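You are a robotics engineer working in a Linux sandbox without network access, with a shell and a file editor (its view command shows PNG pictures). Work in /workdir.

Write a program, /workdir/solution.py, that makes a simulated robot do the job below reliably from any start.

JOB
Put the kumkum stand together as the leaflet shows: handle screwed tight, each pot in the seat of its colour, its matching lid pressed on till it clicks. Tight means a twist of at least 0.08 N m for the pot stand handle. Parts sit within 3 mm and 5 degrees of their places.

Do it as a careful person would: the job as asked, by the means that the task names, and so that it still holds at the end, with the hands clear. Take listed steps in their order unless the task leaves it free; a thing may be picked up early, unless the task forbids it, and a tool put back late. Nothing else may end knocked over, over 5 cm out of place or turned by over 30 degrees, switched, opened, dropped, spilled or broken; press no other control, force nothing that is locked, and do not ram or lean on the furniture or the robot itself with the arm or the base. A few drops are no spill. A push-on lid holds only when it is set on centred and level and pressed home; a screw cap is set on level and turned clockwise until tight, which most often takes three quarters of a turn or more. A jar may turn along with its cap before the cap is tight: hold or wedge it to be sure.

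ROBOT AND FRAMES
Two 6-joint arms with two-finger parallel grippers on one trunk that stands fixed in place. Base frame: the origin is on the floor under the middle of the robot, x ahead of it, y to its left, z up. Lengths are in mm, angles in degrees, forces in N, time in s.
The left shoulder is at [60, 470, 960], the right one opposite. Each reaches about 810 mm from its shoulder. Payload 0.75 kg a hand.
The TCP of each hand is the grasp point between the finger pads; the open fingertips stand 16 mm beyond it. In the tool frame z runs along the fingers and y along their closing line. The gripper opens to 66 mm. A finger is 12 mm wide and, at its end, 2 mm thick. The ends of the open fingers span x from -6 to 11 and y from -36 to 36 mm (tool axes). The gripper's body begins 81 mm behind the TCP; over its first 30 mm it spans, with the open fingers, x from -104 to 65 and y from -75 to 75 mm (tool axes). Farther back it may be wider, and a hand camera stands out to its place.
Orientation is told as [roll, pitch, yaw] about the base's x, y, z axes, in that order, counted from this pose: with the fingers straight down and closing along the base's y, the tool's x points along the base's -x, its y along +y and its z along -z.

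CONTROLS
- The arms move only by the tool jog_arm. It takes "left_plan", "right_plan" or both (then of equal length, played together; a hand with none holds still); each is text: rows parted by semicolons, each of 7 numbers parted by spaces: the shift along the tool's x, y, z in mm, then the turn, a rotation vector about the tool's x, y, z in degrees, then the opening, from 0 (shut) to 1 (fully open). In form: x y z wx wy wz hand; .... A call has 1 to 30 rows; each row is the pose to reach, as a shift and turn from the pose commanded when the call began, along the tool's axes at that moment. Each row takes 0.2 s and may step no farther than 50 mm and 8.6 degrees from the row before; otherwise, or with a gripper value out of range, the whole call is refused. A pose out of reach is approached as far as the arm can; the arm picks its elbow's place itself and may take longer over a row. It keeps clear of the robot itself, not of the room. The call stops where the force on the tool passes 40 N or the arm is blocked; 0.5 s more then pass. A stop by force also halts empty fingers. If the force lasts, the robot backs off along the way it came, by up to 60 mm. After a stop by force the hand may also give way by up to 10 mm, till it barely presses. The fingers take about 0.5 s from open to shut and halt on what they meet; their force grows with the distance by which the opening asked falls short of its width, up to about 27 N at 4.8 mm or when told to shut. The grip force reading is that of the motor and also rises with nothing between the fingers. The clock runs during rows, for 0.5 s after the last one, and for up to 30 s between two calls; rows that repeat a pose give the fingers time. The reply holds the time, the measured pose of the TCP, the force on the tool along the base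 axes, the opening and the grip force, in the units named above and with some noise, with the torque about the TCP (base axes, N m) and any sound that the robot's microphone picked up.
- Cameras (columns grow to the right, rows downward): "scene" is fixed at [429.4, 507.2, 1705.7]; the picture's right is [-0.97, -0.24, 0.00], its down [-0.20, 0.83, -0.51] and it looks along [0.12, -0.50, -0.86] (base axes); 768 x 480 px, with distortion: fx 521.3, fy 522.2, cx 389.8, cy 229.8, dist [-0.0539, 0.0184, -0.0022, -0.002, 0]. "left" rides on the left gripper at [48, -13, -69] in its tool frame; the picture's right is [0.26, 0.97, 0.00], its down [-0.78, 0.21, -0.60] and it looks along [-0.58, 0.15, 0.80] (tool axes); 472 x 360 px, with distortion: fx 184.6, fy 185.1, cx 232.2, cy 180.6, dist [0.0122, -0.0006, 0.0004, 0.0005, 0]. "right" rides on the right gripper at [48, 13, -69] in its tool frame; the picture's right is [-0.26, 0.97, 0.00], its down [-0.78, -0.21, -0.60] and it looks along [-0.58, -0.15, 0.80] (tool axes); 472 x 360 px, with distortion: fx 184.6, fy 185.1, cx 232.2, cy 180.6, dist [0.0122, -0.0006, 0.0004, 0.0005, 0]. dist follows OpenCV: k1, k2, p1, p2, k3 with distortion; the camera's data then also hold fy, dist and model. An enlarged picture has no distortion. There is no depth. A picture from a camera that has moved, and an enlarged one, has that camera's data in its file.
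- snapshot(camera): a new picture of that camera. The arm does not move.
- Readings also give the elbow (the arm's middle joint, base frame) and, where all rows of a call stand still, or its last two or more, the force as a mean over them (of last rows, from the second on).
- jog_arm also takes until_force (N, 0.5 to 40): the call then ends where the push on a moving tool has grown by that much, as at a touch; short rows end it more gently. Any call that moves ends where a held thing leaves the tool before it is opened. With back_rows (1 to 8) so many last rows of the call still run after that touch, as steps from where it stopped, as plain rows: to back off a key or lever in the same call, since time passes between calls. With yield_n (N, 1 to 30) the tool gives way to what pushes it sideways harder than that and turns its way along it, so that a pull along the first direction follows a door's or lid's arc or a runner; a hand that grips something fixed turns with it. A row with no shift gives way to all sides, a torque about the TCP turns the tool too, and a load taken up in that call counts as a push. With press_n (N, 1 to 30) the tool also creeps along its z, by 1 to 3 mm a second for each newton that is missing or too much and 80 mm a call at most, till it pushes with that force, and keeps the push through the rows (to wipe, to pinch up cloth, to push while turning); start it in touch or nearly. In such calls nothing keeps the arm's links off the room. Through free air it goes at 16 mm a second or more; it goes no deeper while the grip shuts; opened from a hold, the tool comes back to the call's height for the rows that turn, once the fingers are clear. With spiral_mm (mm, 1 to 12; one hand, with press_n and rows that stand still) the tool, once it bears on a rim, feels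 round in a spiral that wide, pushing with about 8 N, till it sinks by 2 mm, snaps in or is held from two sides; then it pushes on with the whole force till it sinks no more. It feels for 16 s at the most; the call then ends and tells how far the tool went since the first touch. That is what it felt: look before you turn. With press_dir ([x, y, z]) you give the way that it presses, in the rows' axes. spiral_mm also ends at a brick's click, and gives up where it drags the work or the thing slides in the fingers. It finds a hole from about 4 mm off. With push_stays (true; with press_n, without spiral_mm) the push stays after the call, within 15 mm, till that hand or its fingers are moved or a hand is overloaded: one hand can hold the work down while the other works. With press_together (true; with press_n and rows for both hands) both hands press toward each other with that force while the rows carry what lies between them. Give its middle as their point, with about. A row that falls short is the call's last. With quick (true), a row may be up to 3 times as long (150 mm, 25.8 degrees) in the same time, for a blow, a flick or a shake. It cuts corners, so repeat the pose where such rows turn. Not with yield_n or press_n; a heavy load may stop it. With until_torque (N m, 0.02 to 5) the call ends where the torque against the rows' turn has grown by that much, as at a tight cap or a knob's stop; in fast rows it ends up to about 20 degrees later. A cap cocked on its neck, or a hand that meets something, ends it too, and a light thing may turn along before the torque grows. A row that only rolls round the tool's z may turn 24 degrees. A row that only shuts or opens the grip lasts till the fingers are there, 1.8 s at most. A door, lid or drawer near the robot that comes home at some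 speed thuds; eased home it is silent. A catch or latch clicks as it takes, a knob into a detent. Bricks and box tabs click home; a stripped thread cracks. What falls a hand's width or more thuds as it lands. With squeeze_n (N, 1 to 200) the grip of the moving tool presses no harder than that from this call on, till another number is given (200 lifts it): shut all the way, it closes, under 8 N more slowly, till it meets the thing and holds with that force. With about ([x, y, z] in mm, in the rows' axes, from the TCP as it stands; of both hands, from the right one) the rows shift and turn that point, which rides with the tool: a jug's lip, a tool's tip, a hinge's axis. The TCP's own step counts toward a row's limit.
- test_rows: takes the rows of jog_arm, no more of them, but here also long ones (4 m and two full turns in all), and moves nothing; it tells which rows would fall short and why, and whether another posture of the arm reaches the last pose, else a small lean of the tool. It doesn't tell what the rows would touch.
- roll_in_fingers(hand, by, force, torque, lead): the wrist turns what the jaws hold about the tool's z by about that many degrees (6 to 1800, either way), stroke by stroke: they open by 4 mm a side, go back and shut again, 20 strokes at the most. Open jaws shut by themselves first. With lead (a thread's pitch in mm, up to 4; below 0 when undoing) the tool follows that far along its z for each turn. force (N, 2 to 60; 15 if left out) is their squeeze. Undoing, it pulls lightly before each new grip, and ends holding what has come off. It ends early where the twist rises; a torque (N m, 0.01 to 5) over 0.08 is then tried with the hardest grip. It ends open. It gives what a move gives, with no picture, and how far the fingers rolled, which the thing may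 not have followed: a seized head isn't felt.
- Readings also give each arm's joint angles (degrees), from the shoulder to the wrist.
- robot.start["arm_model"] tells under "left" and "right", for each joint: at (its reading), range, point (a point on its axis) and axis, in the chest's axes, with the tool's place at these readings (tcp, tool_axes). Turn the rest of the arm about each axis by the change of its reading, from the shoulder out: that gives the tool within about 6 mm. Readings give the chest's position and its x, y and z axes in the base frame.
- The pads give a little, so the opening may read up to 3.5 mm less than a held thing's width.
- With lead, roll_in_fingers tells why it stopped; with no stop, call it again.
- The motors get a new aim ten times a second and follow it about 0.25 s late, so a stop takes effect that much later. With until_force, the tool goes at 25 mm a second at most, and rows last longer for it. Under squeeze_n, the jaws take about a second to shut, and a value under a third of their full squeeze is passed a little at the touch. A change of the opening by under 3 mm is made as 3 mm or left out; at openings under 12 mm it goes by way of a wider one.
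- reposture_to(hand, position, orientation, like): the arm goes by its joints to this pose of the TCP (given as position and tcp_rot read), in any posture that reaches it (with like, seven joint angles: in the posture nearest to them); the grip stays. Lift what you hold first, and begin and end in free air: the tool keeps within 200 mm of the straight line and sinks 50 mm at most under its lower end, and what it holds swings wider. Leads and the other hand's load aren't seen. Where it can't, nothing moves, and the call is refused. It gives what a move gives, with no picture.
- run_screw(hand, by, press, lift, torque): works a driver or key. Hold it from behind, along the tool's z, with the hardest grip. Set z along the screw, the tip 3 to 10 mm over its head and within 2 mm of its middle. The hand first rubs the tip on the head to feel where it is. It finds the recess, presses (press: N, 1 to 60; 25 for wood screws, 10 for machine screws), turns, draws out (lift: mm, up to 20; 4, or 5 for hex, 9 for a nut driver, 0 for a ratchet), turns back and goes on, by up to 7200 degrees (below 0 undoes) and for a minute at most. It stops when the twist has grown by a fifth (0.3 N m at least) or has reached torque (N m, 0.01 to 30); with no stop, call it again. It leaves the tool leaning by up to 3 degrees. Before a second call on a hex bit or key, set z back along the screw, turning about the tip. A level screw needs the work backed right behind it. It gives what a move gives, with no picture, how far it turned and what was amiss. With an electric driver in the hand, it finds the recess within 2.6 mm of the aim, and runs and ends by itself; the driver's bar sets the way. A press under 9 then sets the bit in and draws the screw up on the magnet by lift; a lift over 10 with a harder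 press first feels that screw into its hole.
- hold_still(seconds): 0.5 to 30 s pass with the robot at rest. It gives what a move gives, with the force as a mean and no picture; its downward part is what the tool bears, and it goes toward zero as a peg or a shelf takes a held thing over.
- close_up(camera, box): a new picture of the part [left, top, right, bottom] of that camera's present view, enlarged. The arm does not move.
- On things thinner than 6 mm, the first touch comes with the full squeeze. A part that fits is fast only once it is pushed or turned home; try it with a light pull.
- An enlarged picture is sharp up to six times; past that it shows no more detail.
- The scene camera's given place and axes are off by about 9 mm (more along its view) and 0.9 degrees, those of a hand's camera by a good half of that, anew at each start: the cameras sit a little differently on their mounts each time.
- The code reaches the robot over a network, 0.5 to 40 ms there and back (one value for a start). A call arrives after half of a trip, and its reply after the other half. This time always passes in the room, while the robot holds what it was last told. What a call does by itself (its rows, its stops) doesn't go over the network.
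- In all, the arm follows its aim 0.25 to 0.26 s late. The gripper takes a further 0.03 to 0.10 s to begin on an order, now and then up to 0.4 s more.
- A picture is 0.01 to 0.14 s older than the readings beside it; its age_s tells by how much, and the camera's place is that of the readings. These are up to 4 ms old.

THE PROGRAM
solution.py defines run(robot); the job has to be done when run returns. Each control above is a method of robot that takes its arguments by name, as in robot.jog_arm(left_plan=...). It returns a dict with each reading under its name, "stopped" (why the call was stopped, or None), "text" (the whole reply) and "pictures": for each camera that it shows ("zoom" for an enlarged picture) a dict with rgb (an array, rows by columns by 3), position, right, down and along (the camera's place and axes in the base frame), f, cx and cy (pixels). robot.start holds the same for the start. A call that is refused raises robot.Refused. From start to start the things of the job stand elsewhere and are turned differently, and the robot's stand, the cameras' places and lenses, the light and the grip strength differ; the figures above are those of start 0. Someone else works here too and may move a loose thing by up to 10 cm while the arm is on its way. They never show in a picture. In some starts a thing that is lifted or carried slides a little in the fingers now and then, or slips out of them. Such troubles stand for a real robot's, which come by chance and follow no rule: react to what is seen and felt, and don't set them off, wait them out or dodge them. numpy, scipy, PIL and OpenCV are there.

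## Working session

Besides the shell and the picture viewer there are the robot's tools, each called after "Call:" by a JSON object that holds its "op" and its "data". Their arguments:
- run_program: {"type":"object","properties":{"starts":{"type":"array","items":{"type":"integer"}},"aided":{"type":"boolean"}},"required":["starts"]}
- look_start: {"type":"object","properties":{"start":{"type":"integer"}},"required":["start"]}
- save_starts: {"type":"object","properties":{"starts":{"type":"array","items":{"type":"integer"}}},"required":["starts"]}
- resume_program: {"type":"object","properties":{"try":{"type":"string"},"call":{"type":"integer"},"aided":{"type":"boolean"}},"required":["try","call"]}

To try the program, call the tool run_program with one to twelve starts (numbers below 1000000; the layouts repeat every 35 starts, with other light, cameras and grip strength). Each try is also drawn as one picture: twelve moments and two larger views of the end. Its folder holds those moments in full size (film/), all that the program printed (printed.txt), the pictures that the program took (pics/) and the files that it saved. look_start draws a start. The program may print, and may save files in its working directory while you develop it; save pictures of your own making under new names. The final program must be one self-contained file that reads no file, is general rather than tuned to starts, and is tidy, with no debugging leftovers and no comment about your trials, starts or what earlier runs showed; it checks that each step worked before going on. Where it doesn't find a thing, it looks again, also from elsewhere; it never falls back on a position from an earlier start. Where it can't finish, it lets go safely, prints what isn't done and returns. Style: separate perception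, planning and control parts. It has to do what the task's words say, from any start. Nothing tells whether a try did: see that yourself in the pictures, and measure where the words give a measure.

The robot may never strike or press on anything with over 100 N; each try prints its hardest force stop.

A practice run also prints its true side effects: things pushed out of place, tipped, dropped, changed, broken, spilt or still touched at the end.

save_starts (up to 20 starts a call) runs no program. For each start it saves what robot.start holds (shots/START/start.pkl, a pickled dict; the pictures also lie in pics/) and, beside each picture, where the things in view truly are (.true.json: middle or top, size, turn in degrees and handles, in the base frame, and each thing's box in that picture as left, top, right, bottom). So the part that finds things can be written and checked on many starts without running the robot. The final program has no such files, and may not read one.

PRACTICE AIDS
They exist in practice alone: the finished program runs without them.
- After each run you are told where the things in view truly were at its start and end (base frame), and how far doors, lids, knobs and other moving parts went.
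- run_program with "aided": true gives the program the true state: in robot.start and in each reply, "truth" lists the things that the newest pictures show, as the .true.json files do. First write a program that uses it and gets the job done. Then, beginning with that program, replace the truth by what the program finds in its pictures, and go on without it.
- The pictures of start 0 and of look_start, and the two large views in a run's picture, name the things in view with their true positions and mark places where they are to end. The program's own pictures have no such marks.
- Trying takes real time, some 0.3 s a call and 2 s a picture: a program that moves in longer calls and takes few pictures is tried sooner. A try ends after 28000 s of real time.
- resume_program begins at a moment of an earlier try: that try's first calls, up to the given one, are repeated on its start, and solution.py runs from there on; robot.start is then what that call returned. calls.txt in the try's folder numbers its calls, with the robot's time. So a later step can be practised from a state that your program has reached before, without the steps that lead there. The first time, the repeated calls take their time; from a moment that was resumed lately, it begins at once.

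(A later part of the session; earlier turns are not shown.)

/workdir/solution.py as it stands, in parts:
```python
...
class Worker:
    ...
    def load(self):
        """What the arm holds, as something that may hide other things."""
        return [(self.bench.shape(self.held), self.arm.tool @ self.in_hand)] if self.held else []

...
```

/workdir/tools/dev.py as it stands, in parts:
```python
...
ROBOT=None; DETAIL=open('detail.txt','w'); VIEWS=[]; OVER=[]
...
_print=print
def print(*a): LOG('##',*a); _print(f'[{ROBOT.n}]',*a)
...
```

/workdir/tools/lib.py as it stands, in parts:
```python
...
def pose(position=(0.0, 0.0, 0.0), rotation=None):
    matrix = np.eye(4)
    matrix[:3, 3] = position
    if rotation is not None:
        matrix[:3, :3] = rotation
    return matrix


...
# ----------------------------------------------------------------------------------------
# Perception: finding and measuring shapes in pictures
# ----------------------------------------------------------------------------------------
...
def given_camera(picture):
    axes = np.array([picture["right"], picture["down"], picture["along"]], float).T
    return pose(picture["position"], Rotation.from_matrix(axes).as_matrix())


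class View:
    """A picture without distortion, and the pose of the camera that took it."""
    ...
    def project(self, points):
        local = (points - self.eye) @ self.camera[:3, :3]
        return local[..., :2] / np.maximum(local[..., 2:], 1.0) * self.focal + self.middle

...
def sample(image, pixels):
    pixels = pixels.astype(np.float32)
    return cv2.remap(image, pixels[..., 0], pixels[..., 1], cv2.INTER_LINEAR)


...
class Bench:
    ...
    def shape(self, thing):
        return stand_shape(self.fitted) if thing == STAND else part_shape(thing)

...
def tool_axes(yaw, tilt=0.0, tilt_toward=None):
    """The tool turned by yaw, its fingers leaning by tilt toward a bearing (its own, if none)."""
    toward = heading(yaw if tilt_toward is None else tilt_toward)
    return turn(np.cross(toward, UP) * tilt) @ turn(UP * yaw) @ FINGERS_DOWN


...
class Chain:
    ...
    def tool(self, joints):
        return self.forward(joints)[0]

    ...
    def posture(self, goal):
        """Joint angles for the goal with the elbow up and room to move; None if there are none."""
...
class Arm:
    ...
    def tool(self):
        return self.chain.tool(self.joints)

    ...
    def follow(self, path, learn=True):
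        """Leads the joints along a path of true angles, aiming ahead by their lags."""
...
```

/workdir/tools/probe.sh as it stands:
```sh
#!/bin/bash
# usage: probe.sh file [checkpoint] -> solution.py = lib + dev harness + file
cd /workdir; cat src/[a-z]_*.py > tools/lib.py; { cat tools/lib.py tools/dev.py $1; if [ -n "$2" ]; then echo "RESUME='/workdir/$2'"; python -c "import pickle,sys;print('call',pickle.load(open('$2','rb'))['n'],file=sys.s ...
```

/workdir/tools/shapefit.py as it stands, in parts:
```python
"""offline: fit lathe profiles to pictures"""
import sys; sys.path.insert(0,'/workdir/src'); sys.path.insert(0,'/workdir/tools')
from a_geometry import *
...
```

Call:
{"op": "run_program", "data": {"starts": [0,4]}}

```text
start 0: the program crashed; ended at 0 s after 0 calls; force stops 0; side effects: none; picture: runs/024_start0/film.png
truly, at the start (base frame, mm): three-seat pot stand middle [553.0, 32.0, 754.0], turned -115.0 degrees; red powder pot middle [536.0, 302.0, 762.0], turned -96.0 degrees; yellow powder pot middle [613.0, 294.0, 762.0], turned -96.0 degrees; green powder pot middle [527.0, 212.0, 762.0], turned -96.0 degrees; pot stand handle middle [616.0, -244.0, 791.0], turned -80.0 degrees; red pot lid middle [539.0, -257.0, 763.0], turned -80.0 degrees; yellow pot lid middle [523.0, -169.0, 763.0], turned -80.0 degrees; green pot lid middle [600.0, -155.0, 763.0], turned -80.0 degrees; powder pot tray middle [569.0, 253.0, 746.0], turned -96.0 degrees
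truly, at the end (base frame, mm): three-seat pot stand middle [553.0, 32.0, 754.0], turned -115.0 degrees; red powder pot middle [536.0, 302.0, 762.0], turned -96.0 degrees; yellow powder pot middle [613.0, 294.0, 762.0], turned -96.0 degrees; green powder pot middle [527.0, 212.0, 762.0], turned -96.0 degrees; pot stand handle middle [616.0, -244.0, 791.0], turned -80.0 degrees; red pot lid middle [539.0, -257.0, 763.0], turned -80.0 degrees; yellow pot lid middle [523.0, -169.0, 763.0], turned -80.0 degrees; green pot lid middle [600.0, -155.0, 763.0], turned -80.0 degrees; powder pot tray middle [569.0, 253.0, 746.0], turned -96.0 degrees
Traceback (most recent call last):
  File "solution.py", line 1723, in run
    try: probe(make_job(robot))
         ~~~~~^^^^^^^^^^^^^^^^^
  File "solution.py", line 1720, in probe
    def probe(j): j.run()
                  ~~~~~^^
  File "solution.py", line 1628, in run
    if not self.attempt(step):
           ~~~~~~~~~~~~^^^^^^
  File "solution.py", line 1619, in attempt
    step()
    ~~~~^^
  File "solution.py", line 1704, in g
    COUNT[k]=COUNT.get(k,0)+1; checkpoint(f'{k}_{COUNT[k]}',k); f()
                               ~~~~~~~~~~^^^^^^^^^^^^^^^^^^^^^
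  File "solution.py", line 1699, in checkpoint
    pickle.dump(st,open(f'ck_{name}.pkl','wb')); LOG('checkpoint',name)
                                                 ~~~^^^^^^^^^^^^^^^^^^^
  File "solution.py", line 1654, in LOG
    def LOG(*a): print(f'[{ROBOT.n}]',*a,file=DETAIL,flush=True)
                 ~~~~~^^^^^^^^^^^^^^^^^^^^^^^^^^^^^^^^^^^^^^^^^^
TypeError: print() got an unexpected keyword argument 'file'

During handling of the above exception, another exception occurred:

Traceback (most recent call last):
  File "solution.py", line 1724, in run
    except Exception: print(traceback.format_exc()[-700:])
                      ~~~~~^^^^^^^^^^^^^^^^^^^^^^^^^^^^^^^
  File "solution.py", line 1695, in print
    def print(*a): LOG('##',*a); _print(f'[{ROBOT.n}]',*a)
                   ~~~^^^^^^^^^
  File "solution.py", line 1654, in LOG
    def LOG(*a): print(f'[{ROBOT.n}]',*a,file=DETAIL,flush=True)
                 ~~~~~^^^^^^^^^^^^^^^^^^^^^^^^^^^^^^^^^^^^^^^^^^
TypeError: print() got an unexpected keyword argument 'file'

start 4: the program crashed; ended at 0 s after 0 calls; force stops 0; side effects: none; picture: runs/024_start4/film.png
truly, at the start (base frame, mm): three-seat pot stand middle [491.0, -26.0, 754.0], turned -89.0 degrees; red powder pot middle [420.0, 237.0, 762.0], turned -85.0 degrees; yellow powder pot middle [498.0, 244.0, 762.0], turned -85.0 degrees; green powder pot middle [428.0, 148.0, 762.0], turned -85.0 degrees; pot stand handle middle [507.0, -291.0, 791.0], turned -97.0 degrees; red pot lid middle [430.0, -281.0, 763.0], turned -97.0 degrees; yellow pot lid middle [441.0, -192.0, 763.0], turned -97.0 degrees; green pot lid middle [518.0, -201.0, 763.0], turned -97.0 degrees; pot lid tray middle [473.0, -241.0, 748.0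], turned -97.0 degrees; powder pot tray middle [462.0, 196.0, 746.0], turned -85.0 degrees; kumkum stand leaflet middle [722.0, -7.0, 873.0], turned -86.0 degrees
truly, at the end (base frame, mm): three-seat pot stand middle [491.0, -26.0, 754.0], turned -89.0 degrees; red powder pot middle [420.0, 237.0, 762.0], turned -85.0 degrees; yellow powder pot middle [498.0, 244.0, 762.0], turned -85.0 degrees; green powder pot middle [428.0, 148.0, 762.0], turned -85.0 degrees; pot stand handle middle [507.0, -291.0, 791.0], turned -97.0 degrees; red pot lid middle [430.0, -281.0, 763.0], turned -97.0 degrees; yellow pot lid middle [441.0, -192.0, 763.0], turned -97.0 degrees; green pot lid middle [518.0, -201.0, 763.0], turned -97.0 degrees; pot lid tray middle [473.0, -241.0, 748.0], turned -97.0 degrees; powder pot tray middle [462.0, 196.0, 746.0], turned -85.0 degrees; kumkum stand leaflet middle [722.0, -7.0, 873.0], turned -86.0 degrees
Traceback (most recent call last):
  File "solution.py", line 1723, in run
    try: probe(make_job(robot))
         ~~~~~^^^^^^^^^^^^^^^^^
  File "solution.py", line 1720, in probe
    def probe(j): j.run()
                  ~~~~~^^
  File "solution.py", line 1628, in run
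    if not self.attempt(step):
           ~~~~~~~~~~~~^^^^^^
  File "solution.py", line 1619, in attempt
    step()
    ~~~~^^
  File "solution.py", line 1704, in g
    COUNT[k]=COUNT.get(k,0)+1; checkpoint(f'{k}_{COUNT[k]}',k); f()
                               ~~~~~~~~~~^^^^^^^^^^^^^^^^^^^^^
  File "solution.py", line 1699, in checkpoint
    pickle.dump(st,open(f'ck_{name}.pkl','wb')); LOG('checkpoint',name)
                                                 ~~~^^^^^^^^^^^^^^^^^^^
  File "solution.py", line 1654, in LOG
    def LOG(*a): print(f'[{ROBOT.n}]',*a,file=DETAIL,flush=True)
                 ~~~~~^^^^^^^^^^^^^^^^^^^^^^^^^^^^^^^^^^^^^^^^^^
TypeError: print() got an unexpected keyword argument 'file'

During handling of the above exception, another exception occurred:

Traceback (most recent call last):
  File "solution.py", line 1724, in run
    except Exception: print(traceback.format_exc()[-700:])
                      ~~~~~^^^^^^^^^^^^^^^^^^^^^^^^^^^^^^^
  File "solution.py", line 1695, in print
    def print(*a): LOG('##',*a); _print(f'[{ROBOT.n}]',*a)
                   ~~~^^^^^^^^^
  File "solution.py", line 1654, in LOG
    def LOG(*a): print(f'[{ROBOT.n}]',*a,file=DETAIL,flush=True)
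                 ~~~~~^^^^^^^^^^^^^^^^^^^^^^^^^^^^^^^^^^^^^^^^^^
TypeError: print() got an unexpected keyword argument 'file'
```

```bash
cd /workdir; sed -i 's/^def LOG(\*a): print(/def LOG(*a): _print(/; s/traceback.format_exc()\[-700:\]/traceback.format_exc()[-450:]/' tools/dev.py; tools/probe.sh tools/none.py
cat > tools/smoke.py <<'E'
import pickle,runpy,os,sys,ast,builtins
os.makedirs('/tmp/smoke',exist_ok=True); os.chdir('/tmp/smoke')
src=open('/workdir/solution.py').read()
g=runpy.run_path('/workdir/solution.py')
tree=ast.parse(src); bound={n.id for n in ast.walk(tree) if isinstance(n,ast.Name) and not isinstance(n.ctx,ast.Load)}|{n.arg for n in ast.walk(tree) if isinstance(n,ast.arg)}|{n.name for n in ast.walk(tree) if isinstance(n,(ast.FunctionDef,ast.ExceptHandler))}
print('unbound',{n.id for n in ast.walk(tree) if isinstance(n,ast.Name)}-bound-set(g)-set(dir(builtins)))
class R:
    class Refused(Exception): pass
    start=pickle.load(open('/workdir/shots/0/start.pkl','rb'))
    def jog_arm(s,**k): raise SystemExit('first jog ok')
g['run'](R())
E
python tools/smoke.py
```

```text
unbound set()first jog ok
```

Call:
{"op": "run_program", "data": {"starts": [0]}}

```text
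start 0: the program ran to its end; ended at 670 s after 402 calls; force stops 3, the hardest at 67 N; side effects: none; picture: runs/025_start0/film.png
truly, at the start (base frame, mm): three-seat pot stand middle [553.0, 32.0, 754.0], turned -115.0 degrees; red powder pot middle [536.0, 302.0, 762.0], turned -96.0 degrees; yellow powder pot middle [613.0, 294.0, 762.0], turned -96.0 degrees; green powder pot middle [527.0, 212.0, 762.0], turned -96.0 degrees; pot stand handle middle [616.0, -244.0, 791.0], turned -80.0 degrees; red pot lid middle [539.0, -257.0, 763.0], turned -80.0 degrees; yellow pot lid middle [523.0, -169.0, 763.0], turned -80.0 degrees; green pot lid middle [600.0, -155.0, 763.0], turned -80.0 degrees; powder pot tray middle [569.0, 253.0, 746.0], turned -96.0 degrees
truly, at the end (base frame, mm): three-seat pot stand middle [319.0, -5.0, 754.0], turned -133.0 degrees; red powder pot middle [536.0, 302.0, 762.0], turned -96.0 degrees; yellow powder pot middle [613.0, 294.0, 762.0], turned -96.0 degrees; green powder pot middle [527.0, 212.0, 762.0], turned -96.0 degrees; pot stand handle middle [309.0, 4.0, 804.0], turned 178.0 degrees; red pot lid middle [539.0, -257.0, 763.0], turned -80.0 degrees; yellow pot lid middle [523.0, -169.0, 763.0], turned -80.0 degrees; green pot lid middle [600.0, -155.0, 763.0], turned -80.0 degrees; powder pot tray middle [569.0, 253.0, 746.0], turned -96.0 degrees; pot lid tray middle [568.0, -206.0, 748.0], turned -80.0 degrees
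[1] Trouble: the right arm stopped: stopped in row 10 (right hand): the force on the tool passed its limit at 60 N (the readings are from after the stop); the commanded pose is now the measured one
[6] Trouble: the right arm stopped: stopped in row 6 (right hand): the force on the tool passed its limit at 65 N (the readings are from after the stop); the commanded pose is now the measured one
[11] Trouble: the right arm stopped: stopped in row 6 (right hand): the force on the tool passed its limit at 67 N (the readings are from after the stop); the commanded pose is now the measured one
[40] Trouble: the left arm stopped: stopped in row 9 (left hand): the held thing left the tool; the commanded pose is now the measured one
[62] Trouble: the stand is not seen where it was
[287] Trouble: the stand is not seen where it was
[310] Trouble: the stand is not seen where it was
[332] Trouble: the stand is not seen where it was
[354] Trouble: the stand is not seen where it was
[377] Trouble: the stand is not seen where it was
[402] Trouble: the stand is not seen where it was
[402] Not done: seat the red pot; seat the yellow pot; seat the green pot; press on the green lid; press on the yellow lid; press on the red lid; draw the hands clear
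[402] real 496
```

```bash
cd /workdir; grep -vE "^\[[0-9]+\] m[0-9]+ .* p(0\.0|-)" runs/025_start0/detail.txt | awk -F'[][]' '$2<=64' | grep -v "!! stopped" | cut -c1-150 | grep -vE "^\[[0-9]+\] m[0-9]+ (red|green|yellow|None)" | head -90; python - <<'E'
import pickle
d=pickle.load(open('shots/0/start.pkl','rb')); print(d['arm_model']['right']['range'])
E
```

```text
[0] checkpoint 0_1
[0] > park 
[0]   route [[254, -655, 1081], [360, -353, 930]] 0.0s
[1] ## Trouble: the right arm stopped: stopped in row 10 (right hand): the force on the tool passed its limit at 60 N (the readings are from after the
[1] > free_hand 
[3]   grip 66.0 0.0
[5]   grip 66.0 0.0
[5] checkpoint 0_2
[5] > park 
[5]   route [[287, -583, 1056], [360, -353, 930]] 0.0s
[6] ## Trouble: the right arm stopped: stopped in row 6 (right hand): the force on the tool passed its limit at 65 N (the readings are from after the 
[6] > free_hand 
[8]   grip 66.0 0.1
[10]   grip 66.0 0.1
[10] checkpoint 0_3
[10] > park 
[10]   route [[300, -563, 1051], [360, -353, 930]] 0.0s
[11] ## Trouble: the right arm stopped: stopped in row 6 (right hand): the force on the tool passed its limit at 67 N (the readings are from after the
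[11] > free_hand 
[13]   grip 66.0 0.0
[15]   grip 66.0 0.2
[15] checkpoint 0_4
[15] > park 
[15]   route [[308, -557, 1051], [360, -353, 930]] 0.0s
[17] > park 
[17]   route [[376, 181, 985], [360, 352, 930]] 0.0s
[19] > search ['stand', 'handle', 'red pot', 'yellow pot', 'green pot', 'green lid', 'yellow lid', 'red lid']
[19] > survey ['stand', 'handle', 'red pot', 'yellow pot', 'green pot', 'green lid', 'yellow lid', 'red lid'] [510. 220. 745.]
[19] > park 
[19]   route [[360, -352, 932], [360, -353, 930]] 0.0s
[19]   route [[360, 353, 929], [406, 286, 903]] 0.0s
[21] m0 stand s0.40 p0.34 l1166 at [641.2 322.7 714.5] d [ 27.8  -1.8 -25.5   0.1  -2.3  -1.5]
[21] m1 stand s0.59 p0.36 l344 at [552.1  27.5 729.8] d [ 14.2 -12.2 -10.2   0.9  -3.3  -0.2]
[21]   record the stand 0.77 [556.7  23.8 737.6] -24 off [ 0.  -0.2 -0.3  0.7 -0.1  0.1]
[21]   record the red pot 0.84 [546.2 298.1 741.1] -0 off [ 0.  -0.2 -0.4  0.5 -0.2  0.1]
[21]   record the yellow pot 0.89 [627.3 290.4 742. ] -0 off [ 0.  -0.2 -0.4  0.4 -0.2  0. ]
[21]   record the green pot 0.99 [534.7 206.3 746.6] 4 off [ 0.  -0.2 -0.4  0.4 -0.2  0. ]
[21] > survey ['stand', 'handle', 'red pot', 'green lid', 'yellow lid', 'red lid'] [ 510. -240.  745.]
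[21] > park 
[21]   route [[406, 285, 903], [360, 352, 930]] 0.0s
[22]   route [[360, -352, 932], [408, -312, 896]] 0.0s
[24] m23 stand s0.42 p0.43 l762 at [620.2 -96.2 722.4] d [ 28.4  18.6 -17.6   0.2  -0.6   2.3]
[24] m24 stand s0.36 p0.30 l1280 at [ 642.5 -138.8  734.7] d [13.3 13.4 -5.3  1.7  0.8  4.9]
[24]   record the handle 0.61 [ 616.7 -243.8  742.9] 0 off [ 0.  -0.  -0.1  0.  -0.2  0. ]
[24]   record the green lid 1.18 [ 616.3 -145.3  734.9] -0 off [ 0.  -0.1 -0.2  0.2 -0.6  0. ]
[24]   record the red lid 1.31 [ 554.5 -252.5  740.4] -0 off [ 0.  -0.2 -0.3  0.2 -0.7  0. ]
[24] > survey ['stand', 'handle', 'red pot', 'yellow lid'] [510. -10. 745.]
[24]   route [[410, -312, 896], [436, -111, 896]] 0.0s
[26] m40 stand s0.73 p0.75 l1264 at [547.8  40.3 744.5] d [-4.  -2.9  4.5 -0.6 -1.5 -1.7]
[26] m41 stand s0.72 p0.75 l1264 at [547.8  40.3 744.5] d [-1.6 -2.2  4.5 -0.6 -1.5 -1.4]
[26]   record the stand 1.10 [544.8  39.7 741. ] -25 off [ 0.  -0.1 -0.2  0.7 -0.5  0.1]
[26]   record the yellow lid 1.26 [ 528.9 -166.2  745.1] -0 off [ 0.  -0.  -0.2  0.9 -0.6  0.1]
[26] checkpoint 1_1
[26] > set_handle 
[26] > bring_stand 
[26] > park 
[26]   route [[434, -112, 890], [360, -353, 930]] 0.0s
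[28] > take the stand
[28]   grasp (array([543.3,  41. , 777.2]), 20, array([41.6, 61. , 46.1, -0. , 52.9, -0. ]))
[28]   route [[361, 351, 934], [543, 41, 832]] 0.0s
[31]   grip 66.0 0.1
[32] m51 stand s0.77 p0.74 l1476 at [542.7  33.4 747.2] d [-2.1 -6.3  6.2 -0.6  1.1  0.4]
[32]   record the stand 1.14 [544.5  37.3 740.2] -25 off [ 0.   0.4 -0.3 -0.6 -0.5 -0. ]
[34] m52 stand s0.78 p0.74 l1476 at [544.1  37.5 739.7] d [-0.3  0.2 -0.5  0.   0.1  0. ]
[34]   record the stand 1.15 [544.3  37.8 739.9] -25 off [ 0.   0.4 -0.3 -0.7 -0.5 -0. ]
[35]   grip 28.1 0.1
[37]   settle [ 0.3 -0.   0.4  0.  -0.   0.3]
[38]   grip 7.1 27.4
[40] ## Trouble: the left arm stopped: stopped in row 9 (left hand): the held thing left the tool; the commanded pose is now the measured one
[40] > free_hand 
[42]   grip 20.0 0.1
[44]   grip 65.8 0.1
[44] checkpoint 1_2
[44] > set_handle 
[44] > bring_stand 
[44] > search ['stand']
[44] > survey ['stand'] [307.9   2.3 745. ]
[44]   route [[309, -2, 898], [257, 115, 903]] 0.0s
[47] m53 stand s0.73 p0.79 l1698 at [345.6  13.1 741.6] d [-0.5  0.7  1.6 -0.5  0.1 -0.6]
[47] m54 stand s0.73 p0.79 l1698 at [345.6  13.1 741.6] d [ 0.1  1.2  1.6 -0.5  0.1 -0.8]
[47]   record the stand 1.12 [345.2  13.8 741.2] -21 off [ 0.   0.3 -0.2 -0.7 -0.5 -0. ]
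[47] > take the stand
[47]   grasp (array([344.9,  14.6, 777.5]), 16, array([58. , 40.8, 85.7,  0. , 37.5, -0.1]))
[47]   route [[256, 115, 903], [345, 15, 832]] 0.0s
[49]   grip 65.8 0.1
[50] m55 stand s0.70 p0.68 l1446 at [346.   14.1 740.8] d [ 0.8  0.3 -0.5  0.2 -0.   0.1]
[50]   record the stand 1.04 [346.   14.7 740.4] -21 off [ 0.   0.3 -0.1 -0.7 -0.5 -0. ]
[52] m56 stand s0.74 p0.71 l1258 at [345.8  14.8 740.7] d [-0.1  0.   0.3 -0.  -0.1  0.1]
[52]   record the stand 1.10 [345.8  15.1 740.4] -21 off [ 0.   0.3 -0.1 -0.8 -0.4 -0. ]
[53]   grip 27.6 0.0
[[-175.0, 175.0], [-104.0, 70.0], [0.0, 0.0], [2.0, 178.0], [-175.0, 175.0], [-105.0, 126.0], [-175.0, 175.0]]
```

View /workdir/runs/025_start0/film.png

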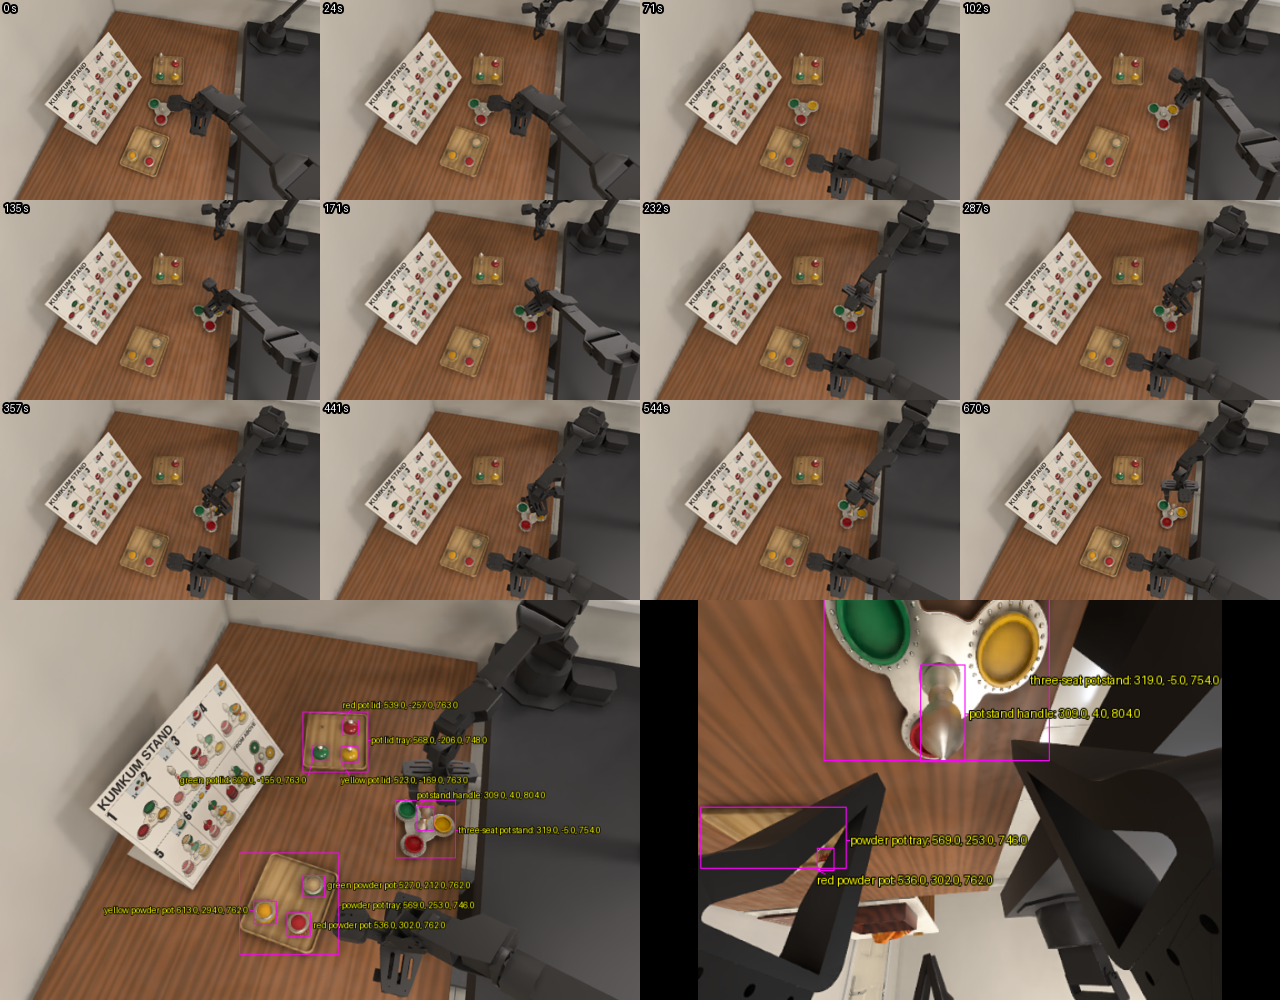

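```bash
cd /workdir; ls runs/025_start0/film; python - <<'E'
import cv2,glob,numpy as np
f=sorted(glob.glob('runs/025_start0/film/*'))
ims=[cv2.imread(x) for x in f[:2]]+[cv2.imread('start0/pics/000_right.png')]
ims=[cv2.resize(i,(int(i.shape[1]*330/i.shape[0]),330)) for i in ims]
cv2.imwrite('view/a.png',np.hstack(ims))
E
grep -vE "^\[[0-9]+\] m[0-9]+ .* p(0\.0|-)" runs/025_start0/detail.txt | awk -F'[][]' '$2>=54 && $2<=64' | cut -c1-150; grep -E "grip_handle|tighten|Trouble|lower" runs/025_start0/detail.txt | sed -n 5,32p | cut -c1-130
```

```text
00_0s.png
01_24s.png
02_71s.png
03_102s.png
04_135s.png
05_171s.png
06_232s.png
07_287s.png
08_357s.png
09_441s.png
10_544s.png
11_670s.png
[55]   settle [ 0.1  0.2  0.2 -0.1  0.1 -0.1]
[56]   grip 7.1 26.9
[57] > let_go 
[59]   grip 28.1 0.0
[61]   grip 66.0 0.0
[62] m57 stand s0.42 p0.78 l1532 at [317.7  14.9 739.3] d [  0.5  -3.    0.4  -0.5  -0.6 -11.2]
[62] ## Trouble: the stand is not seen where it was
[62] > free_hand 
[64]   grip 66.0 0.1
[62] ## Trouble: the stand is not seen where it was
[120]   lower beyond -9.0 rest 10.7 err [  0.3  -0.7 -10.7  -0.1  -0.   -0.3]
[121]   lower beyond 4.0 rest 4.4 err [ 1.  -1.5 -4.4 -0.5  0.4 -0.3]
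[149]   grip_handle (np.float64(0.0249097730849428), np.float64(0.03527509310450143)) wrist -160
[163]   grip_handle (np.float64(0.010189735470191863), np.float64(0.02146427043433134)) wrist -160
[176]   grip_handle (np.float64(-0.10727393838737953), np.float64(0.018675527932826085)) wrist -161
[176] > tighten 
[213]   grip_handle (np.float64(0.06245305999937045), np.float64(0.01672209871521995)) wrist -160
[227]   grip_handle (np.float64(-0.036038058855780264), np.float64(0.06058623682365483)) wrist -161
[241]   grip_handle (np.float64(-0.22626613657735106), np.float64(0.00976267094341333)) wrist -160
[253]   grip_handle (np.float64(27.05135364798852), np.float64(0.004525406307070577)) wrist -160
[253] > tighten 
[287] ## Trouble: the stand is not seen where it was
[310] ## Trouble: the stand is not seen where it was
[332] ## Trouble: the stand is not seen where it was
[354] ## Trouble: the stand is not seen where it was
[377] ## Trouble: the stand is not seen where it was
[402] ## Trouble: the stand is not seen where it was
```

View /workdir/view/a.png

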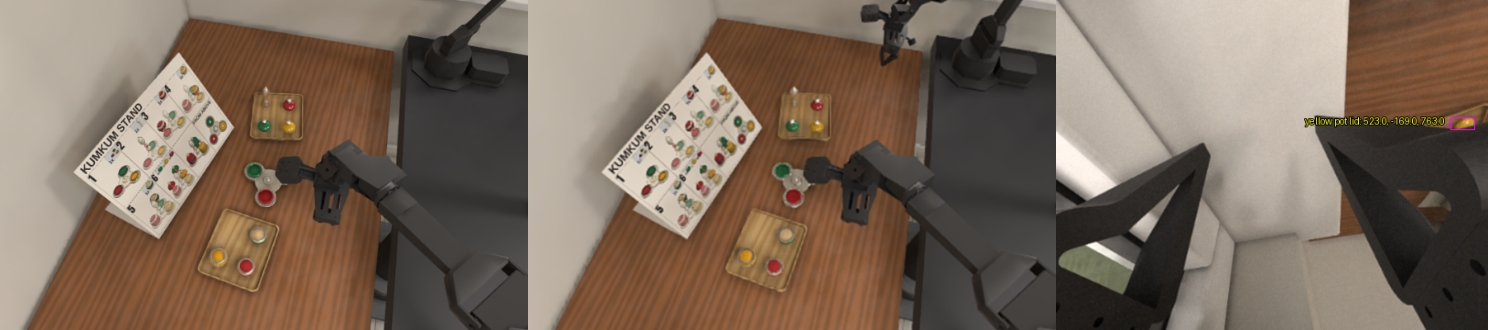

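```bash
cd /workdir; cat > tools/p4.py <<'E'
def probe(j):
    a=j.worker.arm; goal=pose(a.chain.shoulder * [0, 0.75, 0] + [360, 0, 930], tool_axes(0, 10))
    path=a.chain.path(a.joints,a.chain.posture(goal),30.)
    for k in range(3,len(path),2):
        try: a.follow(path[max(k-2,0):k],learn=False)
        except Trouble as e: _print('STOP')
        r=a.reply; _print(k,a.tool[:3,3].round(),r['right_ft_force'],r['right_torque'],(a.aim-a.read).round(1))
        if r['stopped']: break
    for c in('scene','right'): cv2.imwrite(f'x_{c}.png',ROBOT.snapshot(camera=c)['pictures'][c]['rgb'][:,:,::-1])
E
tools/probe.sh tools/p4.py
cat > tools/edges.py <<'E'
import pickle,json,glob,sys
sys.path.insert(0,'/workdir/tools')
from lib import *
ims=[]
for i in range(35):
    d=pickle.load(open(f'/workdir/shots/{i}/start.pkl','rb')); p=d['pictures']['scene']; v=View(p,given_camera(p))
    X,Y=np.meshgrid(np.arange(800,80,-5.),np.arange(650,-750,-5.),indexing='ij')
    im=sample(v.rgb,v.project(np.dstack([X,Y,np.full_like(X,740)])))[:,:,::-1].copy()
    for x in(200,300): im[int((800-x)/5),::3]=(255,0,255)
    cv2.putText(im,str(i),(3,14),0,.5,(255,255,255),2); ims.append(cv2.resize(im,None,fx=.75,fy=.75,interpolation=cv2.INTER_AREA))
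cv2.imwrite('/workdir/view/a.png',np.vstack([np.hstack(ims[k:k+7]) for k in range(0,35,7)]))
E
python tools/edges.py
```

```text
(no output)
```

Call:
{"op": "run_program", "data": {"starts": [0]}}

```text
start 0: the program ran to its end; ended at 5 s after 6 calls; force stops 1, the hardest at 49 N; side effects: none; picture: runs/026_start0/film.png
truly, at the start (base frame, mm): three-seat pot stand middle [553.0, 32.0, 754.0], turned -115.0 degrees; red powder pot middle [536.0, 302.0, 762.0], turned -96.0 degrees; yellow powder pot middle [613.0, 294.0, 762.0], turned -96.0 degrees; green powder pot middle [527.0, 212.0, 762.0], turned -96.0 degrees; pot stand handle middle [616.0, -244.0, 791.0], turned -80.0 degrees; red pot lid middle [539.0, -257.0, 763.0], turned -80.0 degrees; yellow pot lid middle [523.0, -169.0, 763.0], turned -80.0 degrees; green pot lid middle [600.0, -155.0, 763.0], turned -80.0 degrees; powder pot tray middle [569.0, 253.0, 746.0], turned -96.0 degrees
truly, at the end (base frame, mm): three-seat pot stand middle [553.0, 32.0, 754.0], turned -115.0 degrees; red powder pot middle [536.0, 302.0, 762.0], turned -96.0 degrees; yellow powder pot middle [613.0, 294.0, 762.0], turned -96.0 degrees; green powder pot middle [527.0, 212.0, 762.0], turned -96.0 degrees; pot stand handle middle [616.0, -244.0, 791.0], turned -80.0 degrees; red pot lid middle [539.0, -257.0, 763.0], turned -80.0 degrees; yellow pot lid middle [523.0, -169.0, 763.0], turned -80.0 degrees; green pot lid middle [600.0, -155.0, 763.0], turned -80.0 degrees; powder pot tray middle [569.0, 253.0, 746.0], turned -96.0 degrees
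3 [ 261. -634. 1073.] [3.4, -2.7, 0.7] [0.06, 0.07, -0.03] [-0.  -1.4  0.7  0.  -1.1 -0.1]
5 [ 271. -603. 1057.] [3.5, -2.4, 1.8] [0.06, 0.19, 0.0] [ 0.2 -1.3  0.7 -0.  -1.2  0.2]
7 [ 279. -578. 1047.] [-1.5, -12.2, 14.8] [-0.4, 0.21, -0.01] [ 3.1  0.2  1.4  1.5 -1.1  0.9]
STOP
9 [ 282. -579. 1046.] [-2.8, 2.7, 3.4] [-0.25, -0.03, -0.15] [0. 0. 0. 0. 0. 0.]
[6] real 4
```

View /workdir/view/a.png

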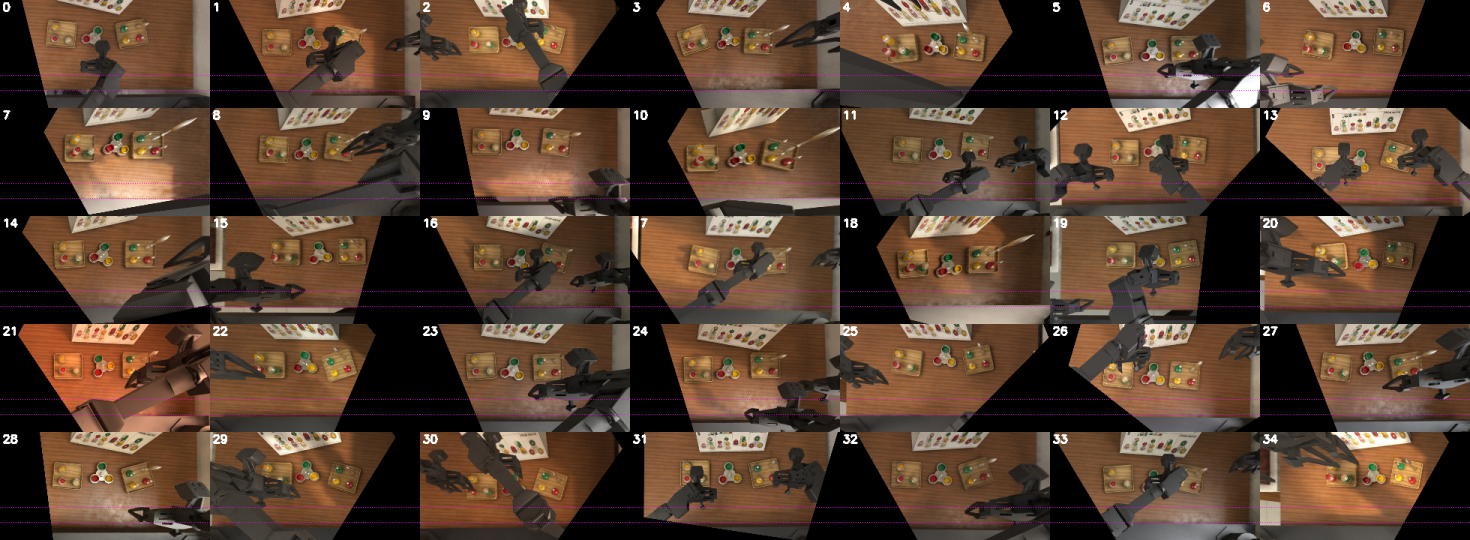

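```bash
cd /workdir; python - <<'E'
import cv2,numpy as np
ims=[cv2.imread(f'runs/026_start0/x_{c}.png') for c in('scene','right')]
ims=[cv2.resize(i,(int(i.shape[1]*420/i.shape[0]),420)) for i in ims]
cv2.imwrite('view/a.png',np.hstack(ims))
import pickle
for i in range(35):
    d=pickle.load(open(f'shots/{i}/start.pkl','rb'))
    if d['right_position'][1]<-450: print(i,d['right_position'],d['right_joint angles'])
E
```

```text
0 [253.5, -655.3, 1080.8] [-43.7, -16.7, 0.0, 103.6, -0.1, 93.9, -43.7]
25 [230.9, -674.8, 1072.9] [-50.1, -16.8, 0.0, 105.2, -0.1, 92.7, -50.1]
```

View /workdir/view/a.png

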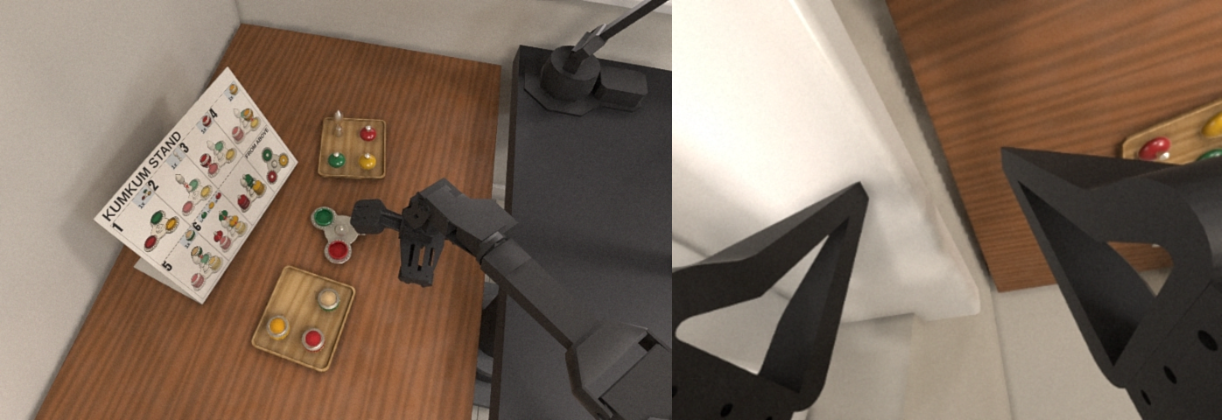

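```bash
cd /workdir; D=runs/025_start0/detail.txt; echo first; awk -F'[][]' '$2>=176 && $2<=200' $D | grep twist | awk '{printf "%s ",$3}'; echo; echo second;  awk -F'[][]' '$2>=254 && $2<=290' $D | grep twist | awk '{printf "%s(%s) ",$3,$NF}'; echo; awk -F'[][]' '($2>=241 && $2<=254) || ($2>=276 && $2<=312)' $D | grep -vE "twist|  grip |route|checkpoint" | cut -c1-140
```

```text
first
0.027 0.028 0.048 -0.002 -0.032 0.038 -0.002 0.019 -0.002 0.042 0.011 0.040 0.030 0.030 0.000 0.040 0.017 0.017 0.071 0.057 
second
0.060(-157) 0.100(-153) 0.150(-149) 0.150(-145) 0.190(-141) 0.177(-141) 
[241]   grip_handle (np.float64(-0.22626613657735106), np.float64(0.00976267094341333)) wrist -160
[249] m80 stand s0.17 p0.36 l1088 at [304.4  14.6 745.1] d [-4.4 -7.9  5.2  0.3 -0.7 -3.3]
[250] m81 stand s0.80 p0.75 l736 at [308.4  24.9 739.7] d [ -0.3   2.4  -0.3  -0.6   0.2 -27. ]
[250]   record the stand 1.18 [308.5  25.3 739.8] -44 off [ 0.   0.  -0.2  2.3 -0.3  0.1]
[252]   settle [-0.1 -0.7 -0.7 -0.1 -0.1 -0.1]
[253]   grip_handle (np.float64(27.05135364798852), np.float64(0.004525406307070577)) wrist -160
[253] > tighten 
[254]   press 9 [309.1  26.2 827.8] [1.99, 3.33, 10.56]
[276] m83 stand s0.75 p0.71 l1420 at [308.2  24.7 740.1] d [ 0.   0.3  0.3 -0.   0.1  0.1]
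[276]   record the stand 1.11 [308.4  24.8 740.1] -44 off [ 0.   0.1 -0.2  2.3 -0.4  0.1]
[280]   settle [ 0.7 -0.4 -0.   0.1 -0.2 -0.2]
[282] > let_go 
[287] m84 stand s0.29 p0.39 l982 at [293.3 -14.5 732.4] d [-10.6 -25.4  -7.5  -0.9  -0.2  -7. ]
[287] ## Trouble: the stand is not seen where it was
[287] > free_hand 
[291] > seat_pot the red pot
[291] > bring_stand 
[291] > search ['stand']
[291] > survey ['stand'] [303.9  10.8 745. ]
[294] m85 stand s0.76 p0.74 l1808 at [307.2   9.8 739.9] d [-0.5  0.4 -0.1  0.2  0.1  0.8]
[294] m86 stand s0.76 p0.74 l1806 at [307.2   9.8 739.9] d [ 3.9  2.9 -0.1  0.2  0.1 -5.9]
[294]   record the stand 1.13 [307.2   9.9 739.9] -44 off [ 0.   0.1 -0.2  2.3 -0.4  0.1]
[294] > take the stand
[294]   grasp (array([306.8,   8.7, 825.1]), 16, array([62.7, 35.9, 84.3,  0. , 43.9, -0.1]))
[298] m87 stand s0.77 p0.73 l1398 at [304.3  10.  739.9] d [-3.   0.2  0.1 -0.4  0.1 -0. ]
[298]   record the stand 1.13 [304.3  10.1 740. ] -44 off [ 0.   0.1 -0.2  2.3 -0.4  0.1]
[300] m88 stand s0.74 p0.71 l1414 at [304.4  10.5 740.2] d [0.1 0.4 0.2 0.1 0.  0.1]
[300]   record the stand 1.10 [304.5  10.6 740.1] -44 off [ 0.   0.  -0.2  2.3 -0.5  0.1]
[303]   settle [-0.9 -0.1 -0.3  0.1  0.1 -0.1]
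[305] > let_go 
[310] m89 stand s0.21 p0.39 l1024 at [294.1  -7.4 729.2] d [ -9.  -20.6 -11.6   0.4  -0.2  -8.2]
[310] ## Trouble: the stand is not seen where it was
[310] > free_hand 
```

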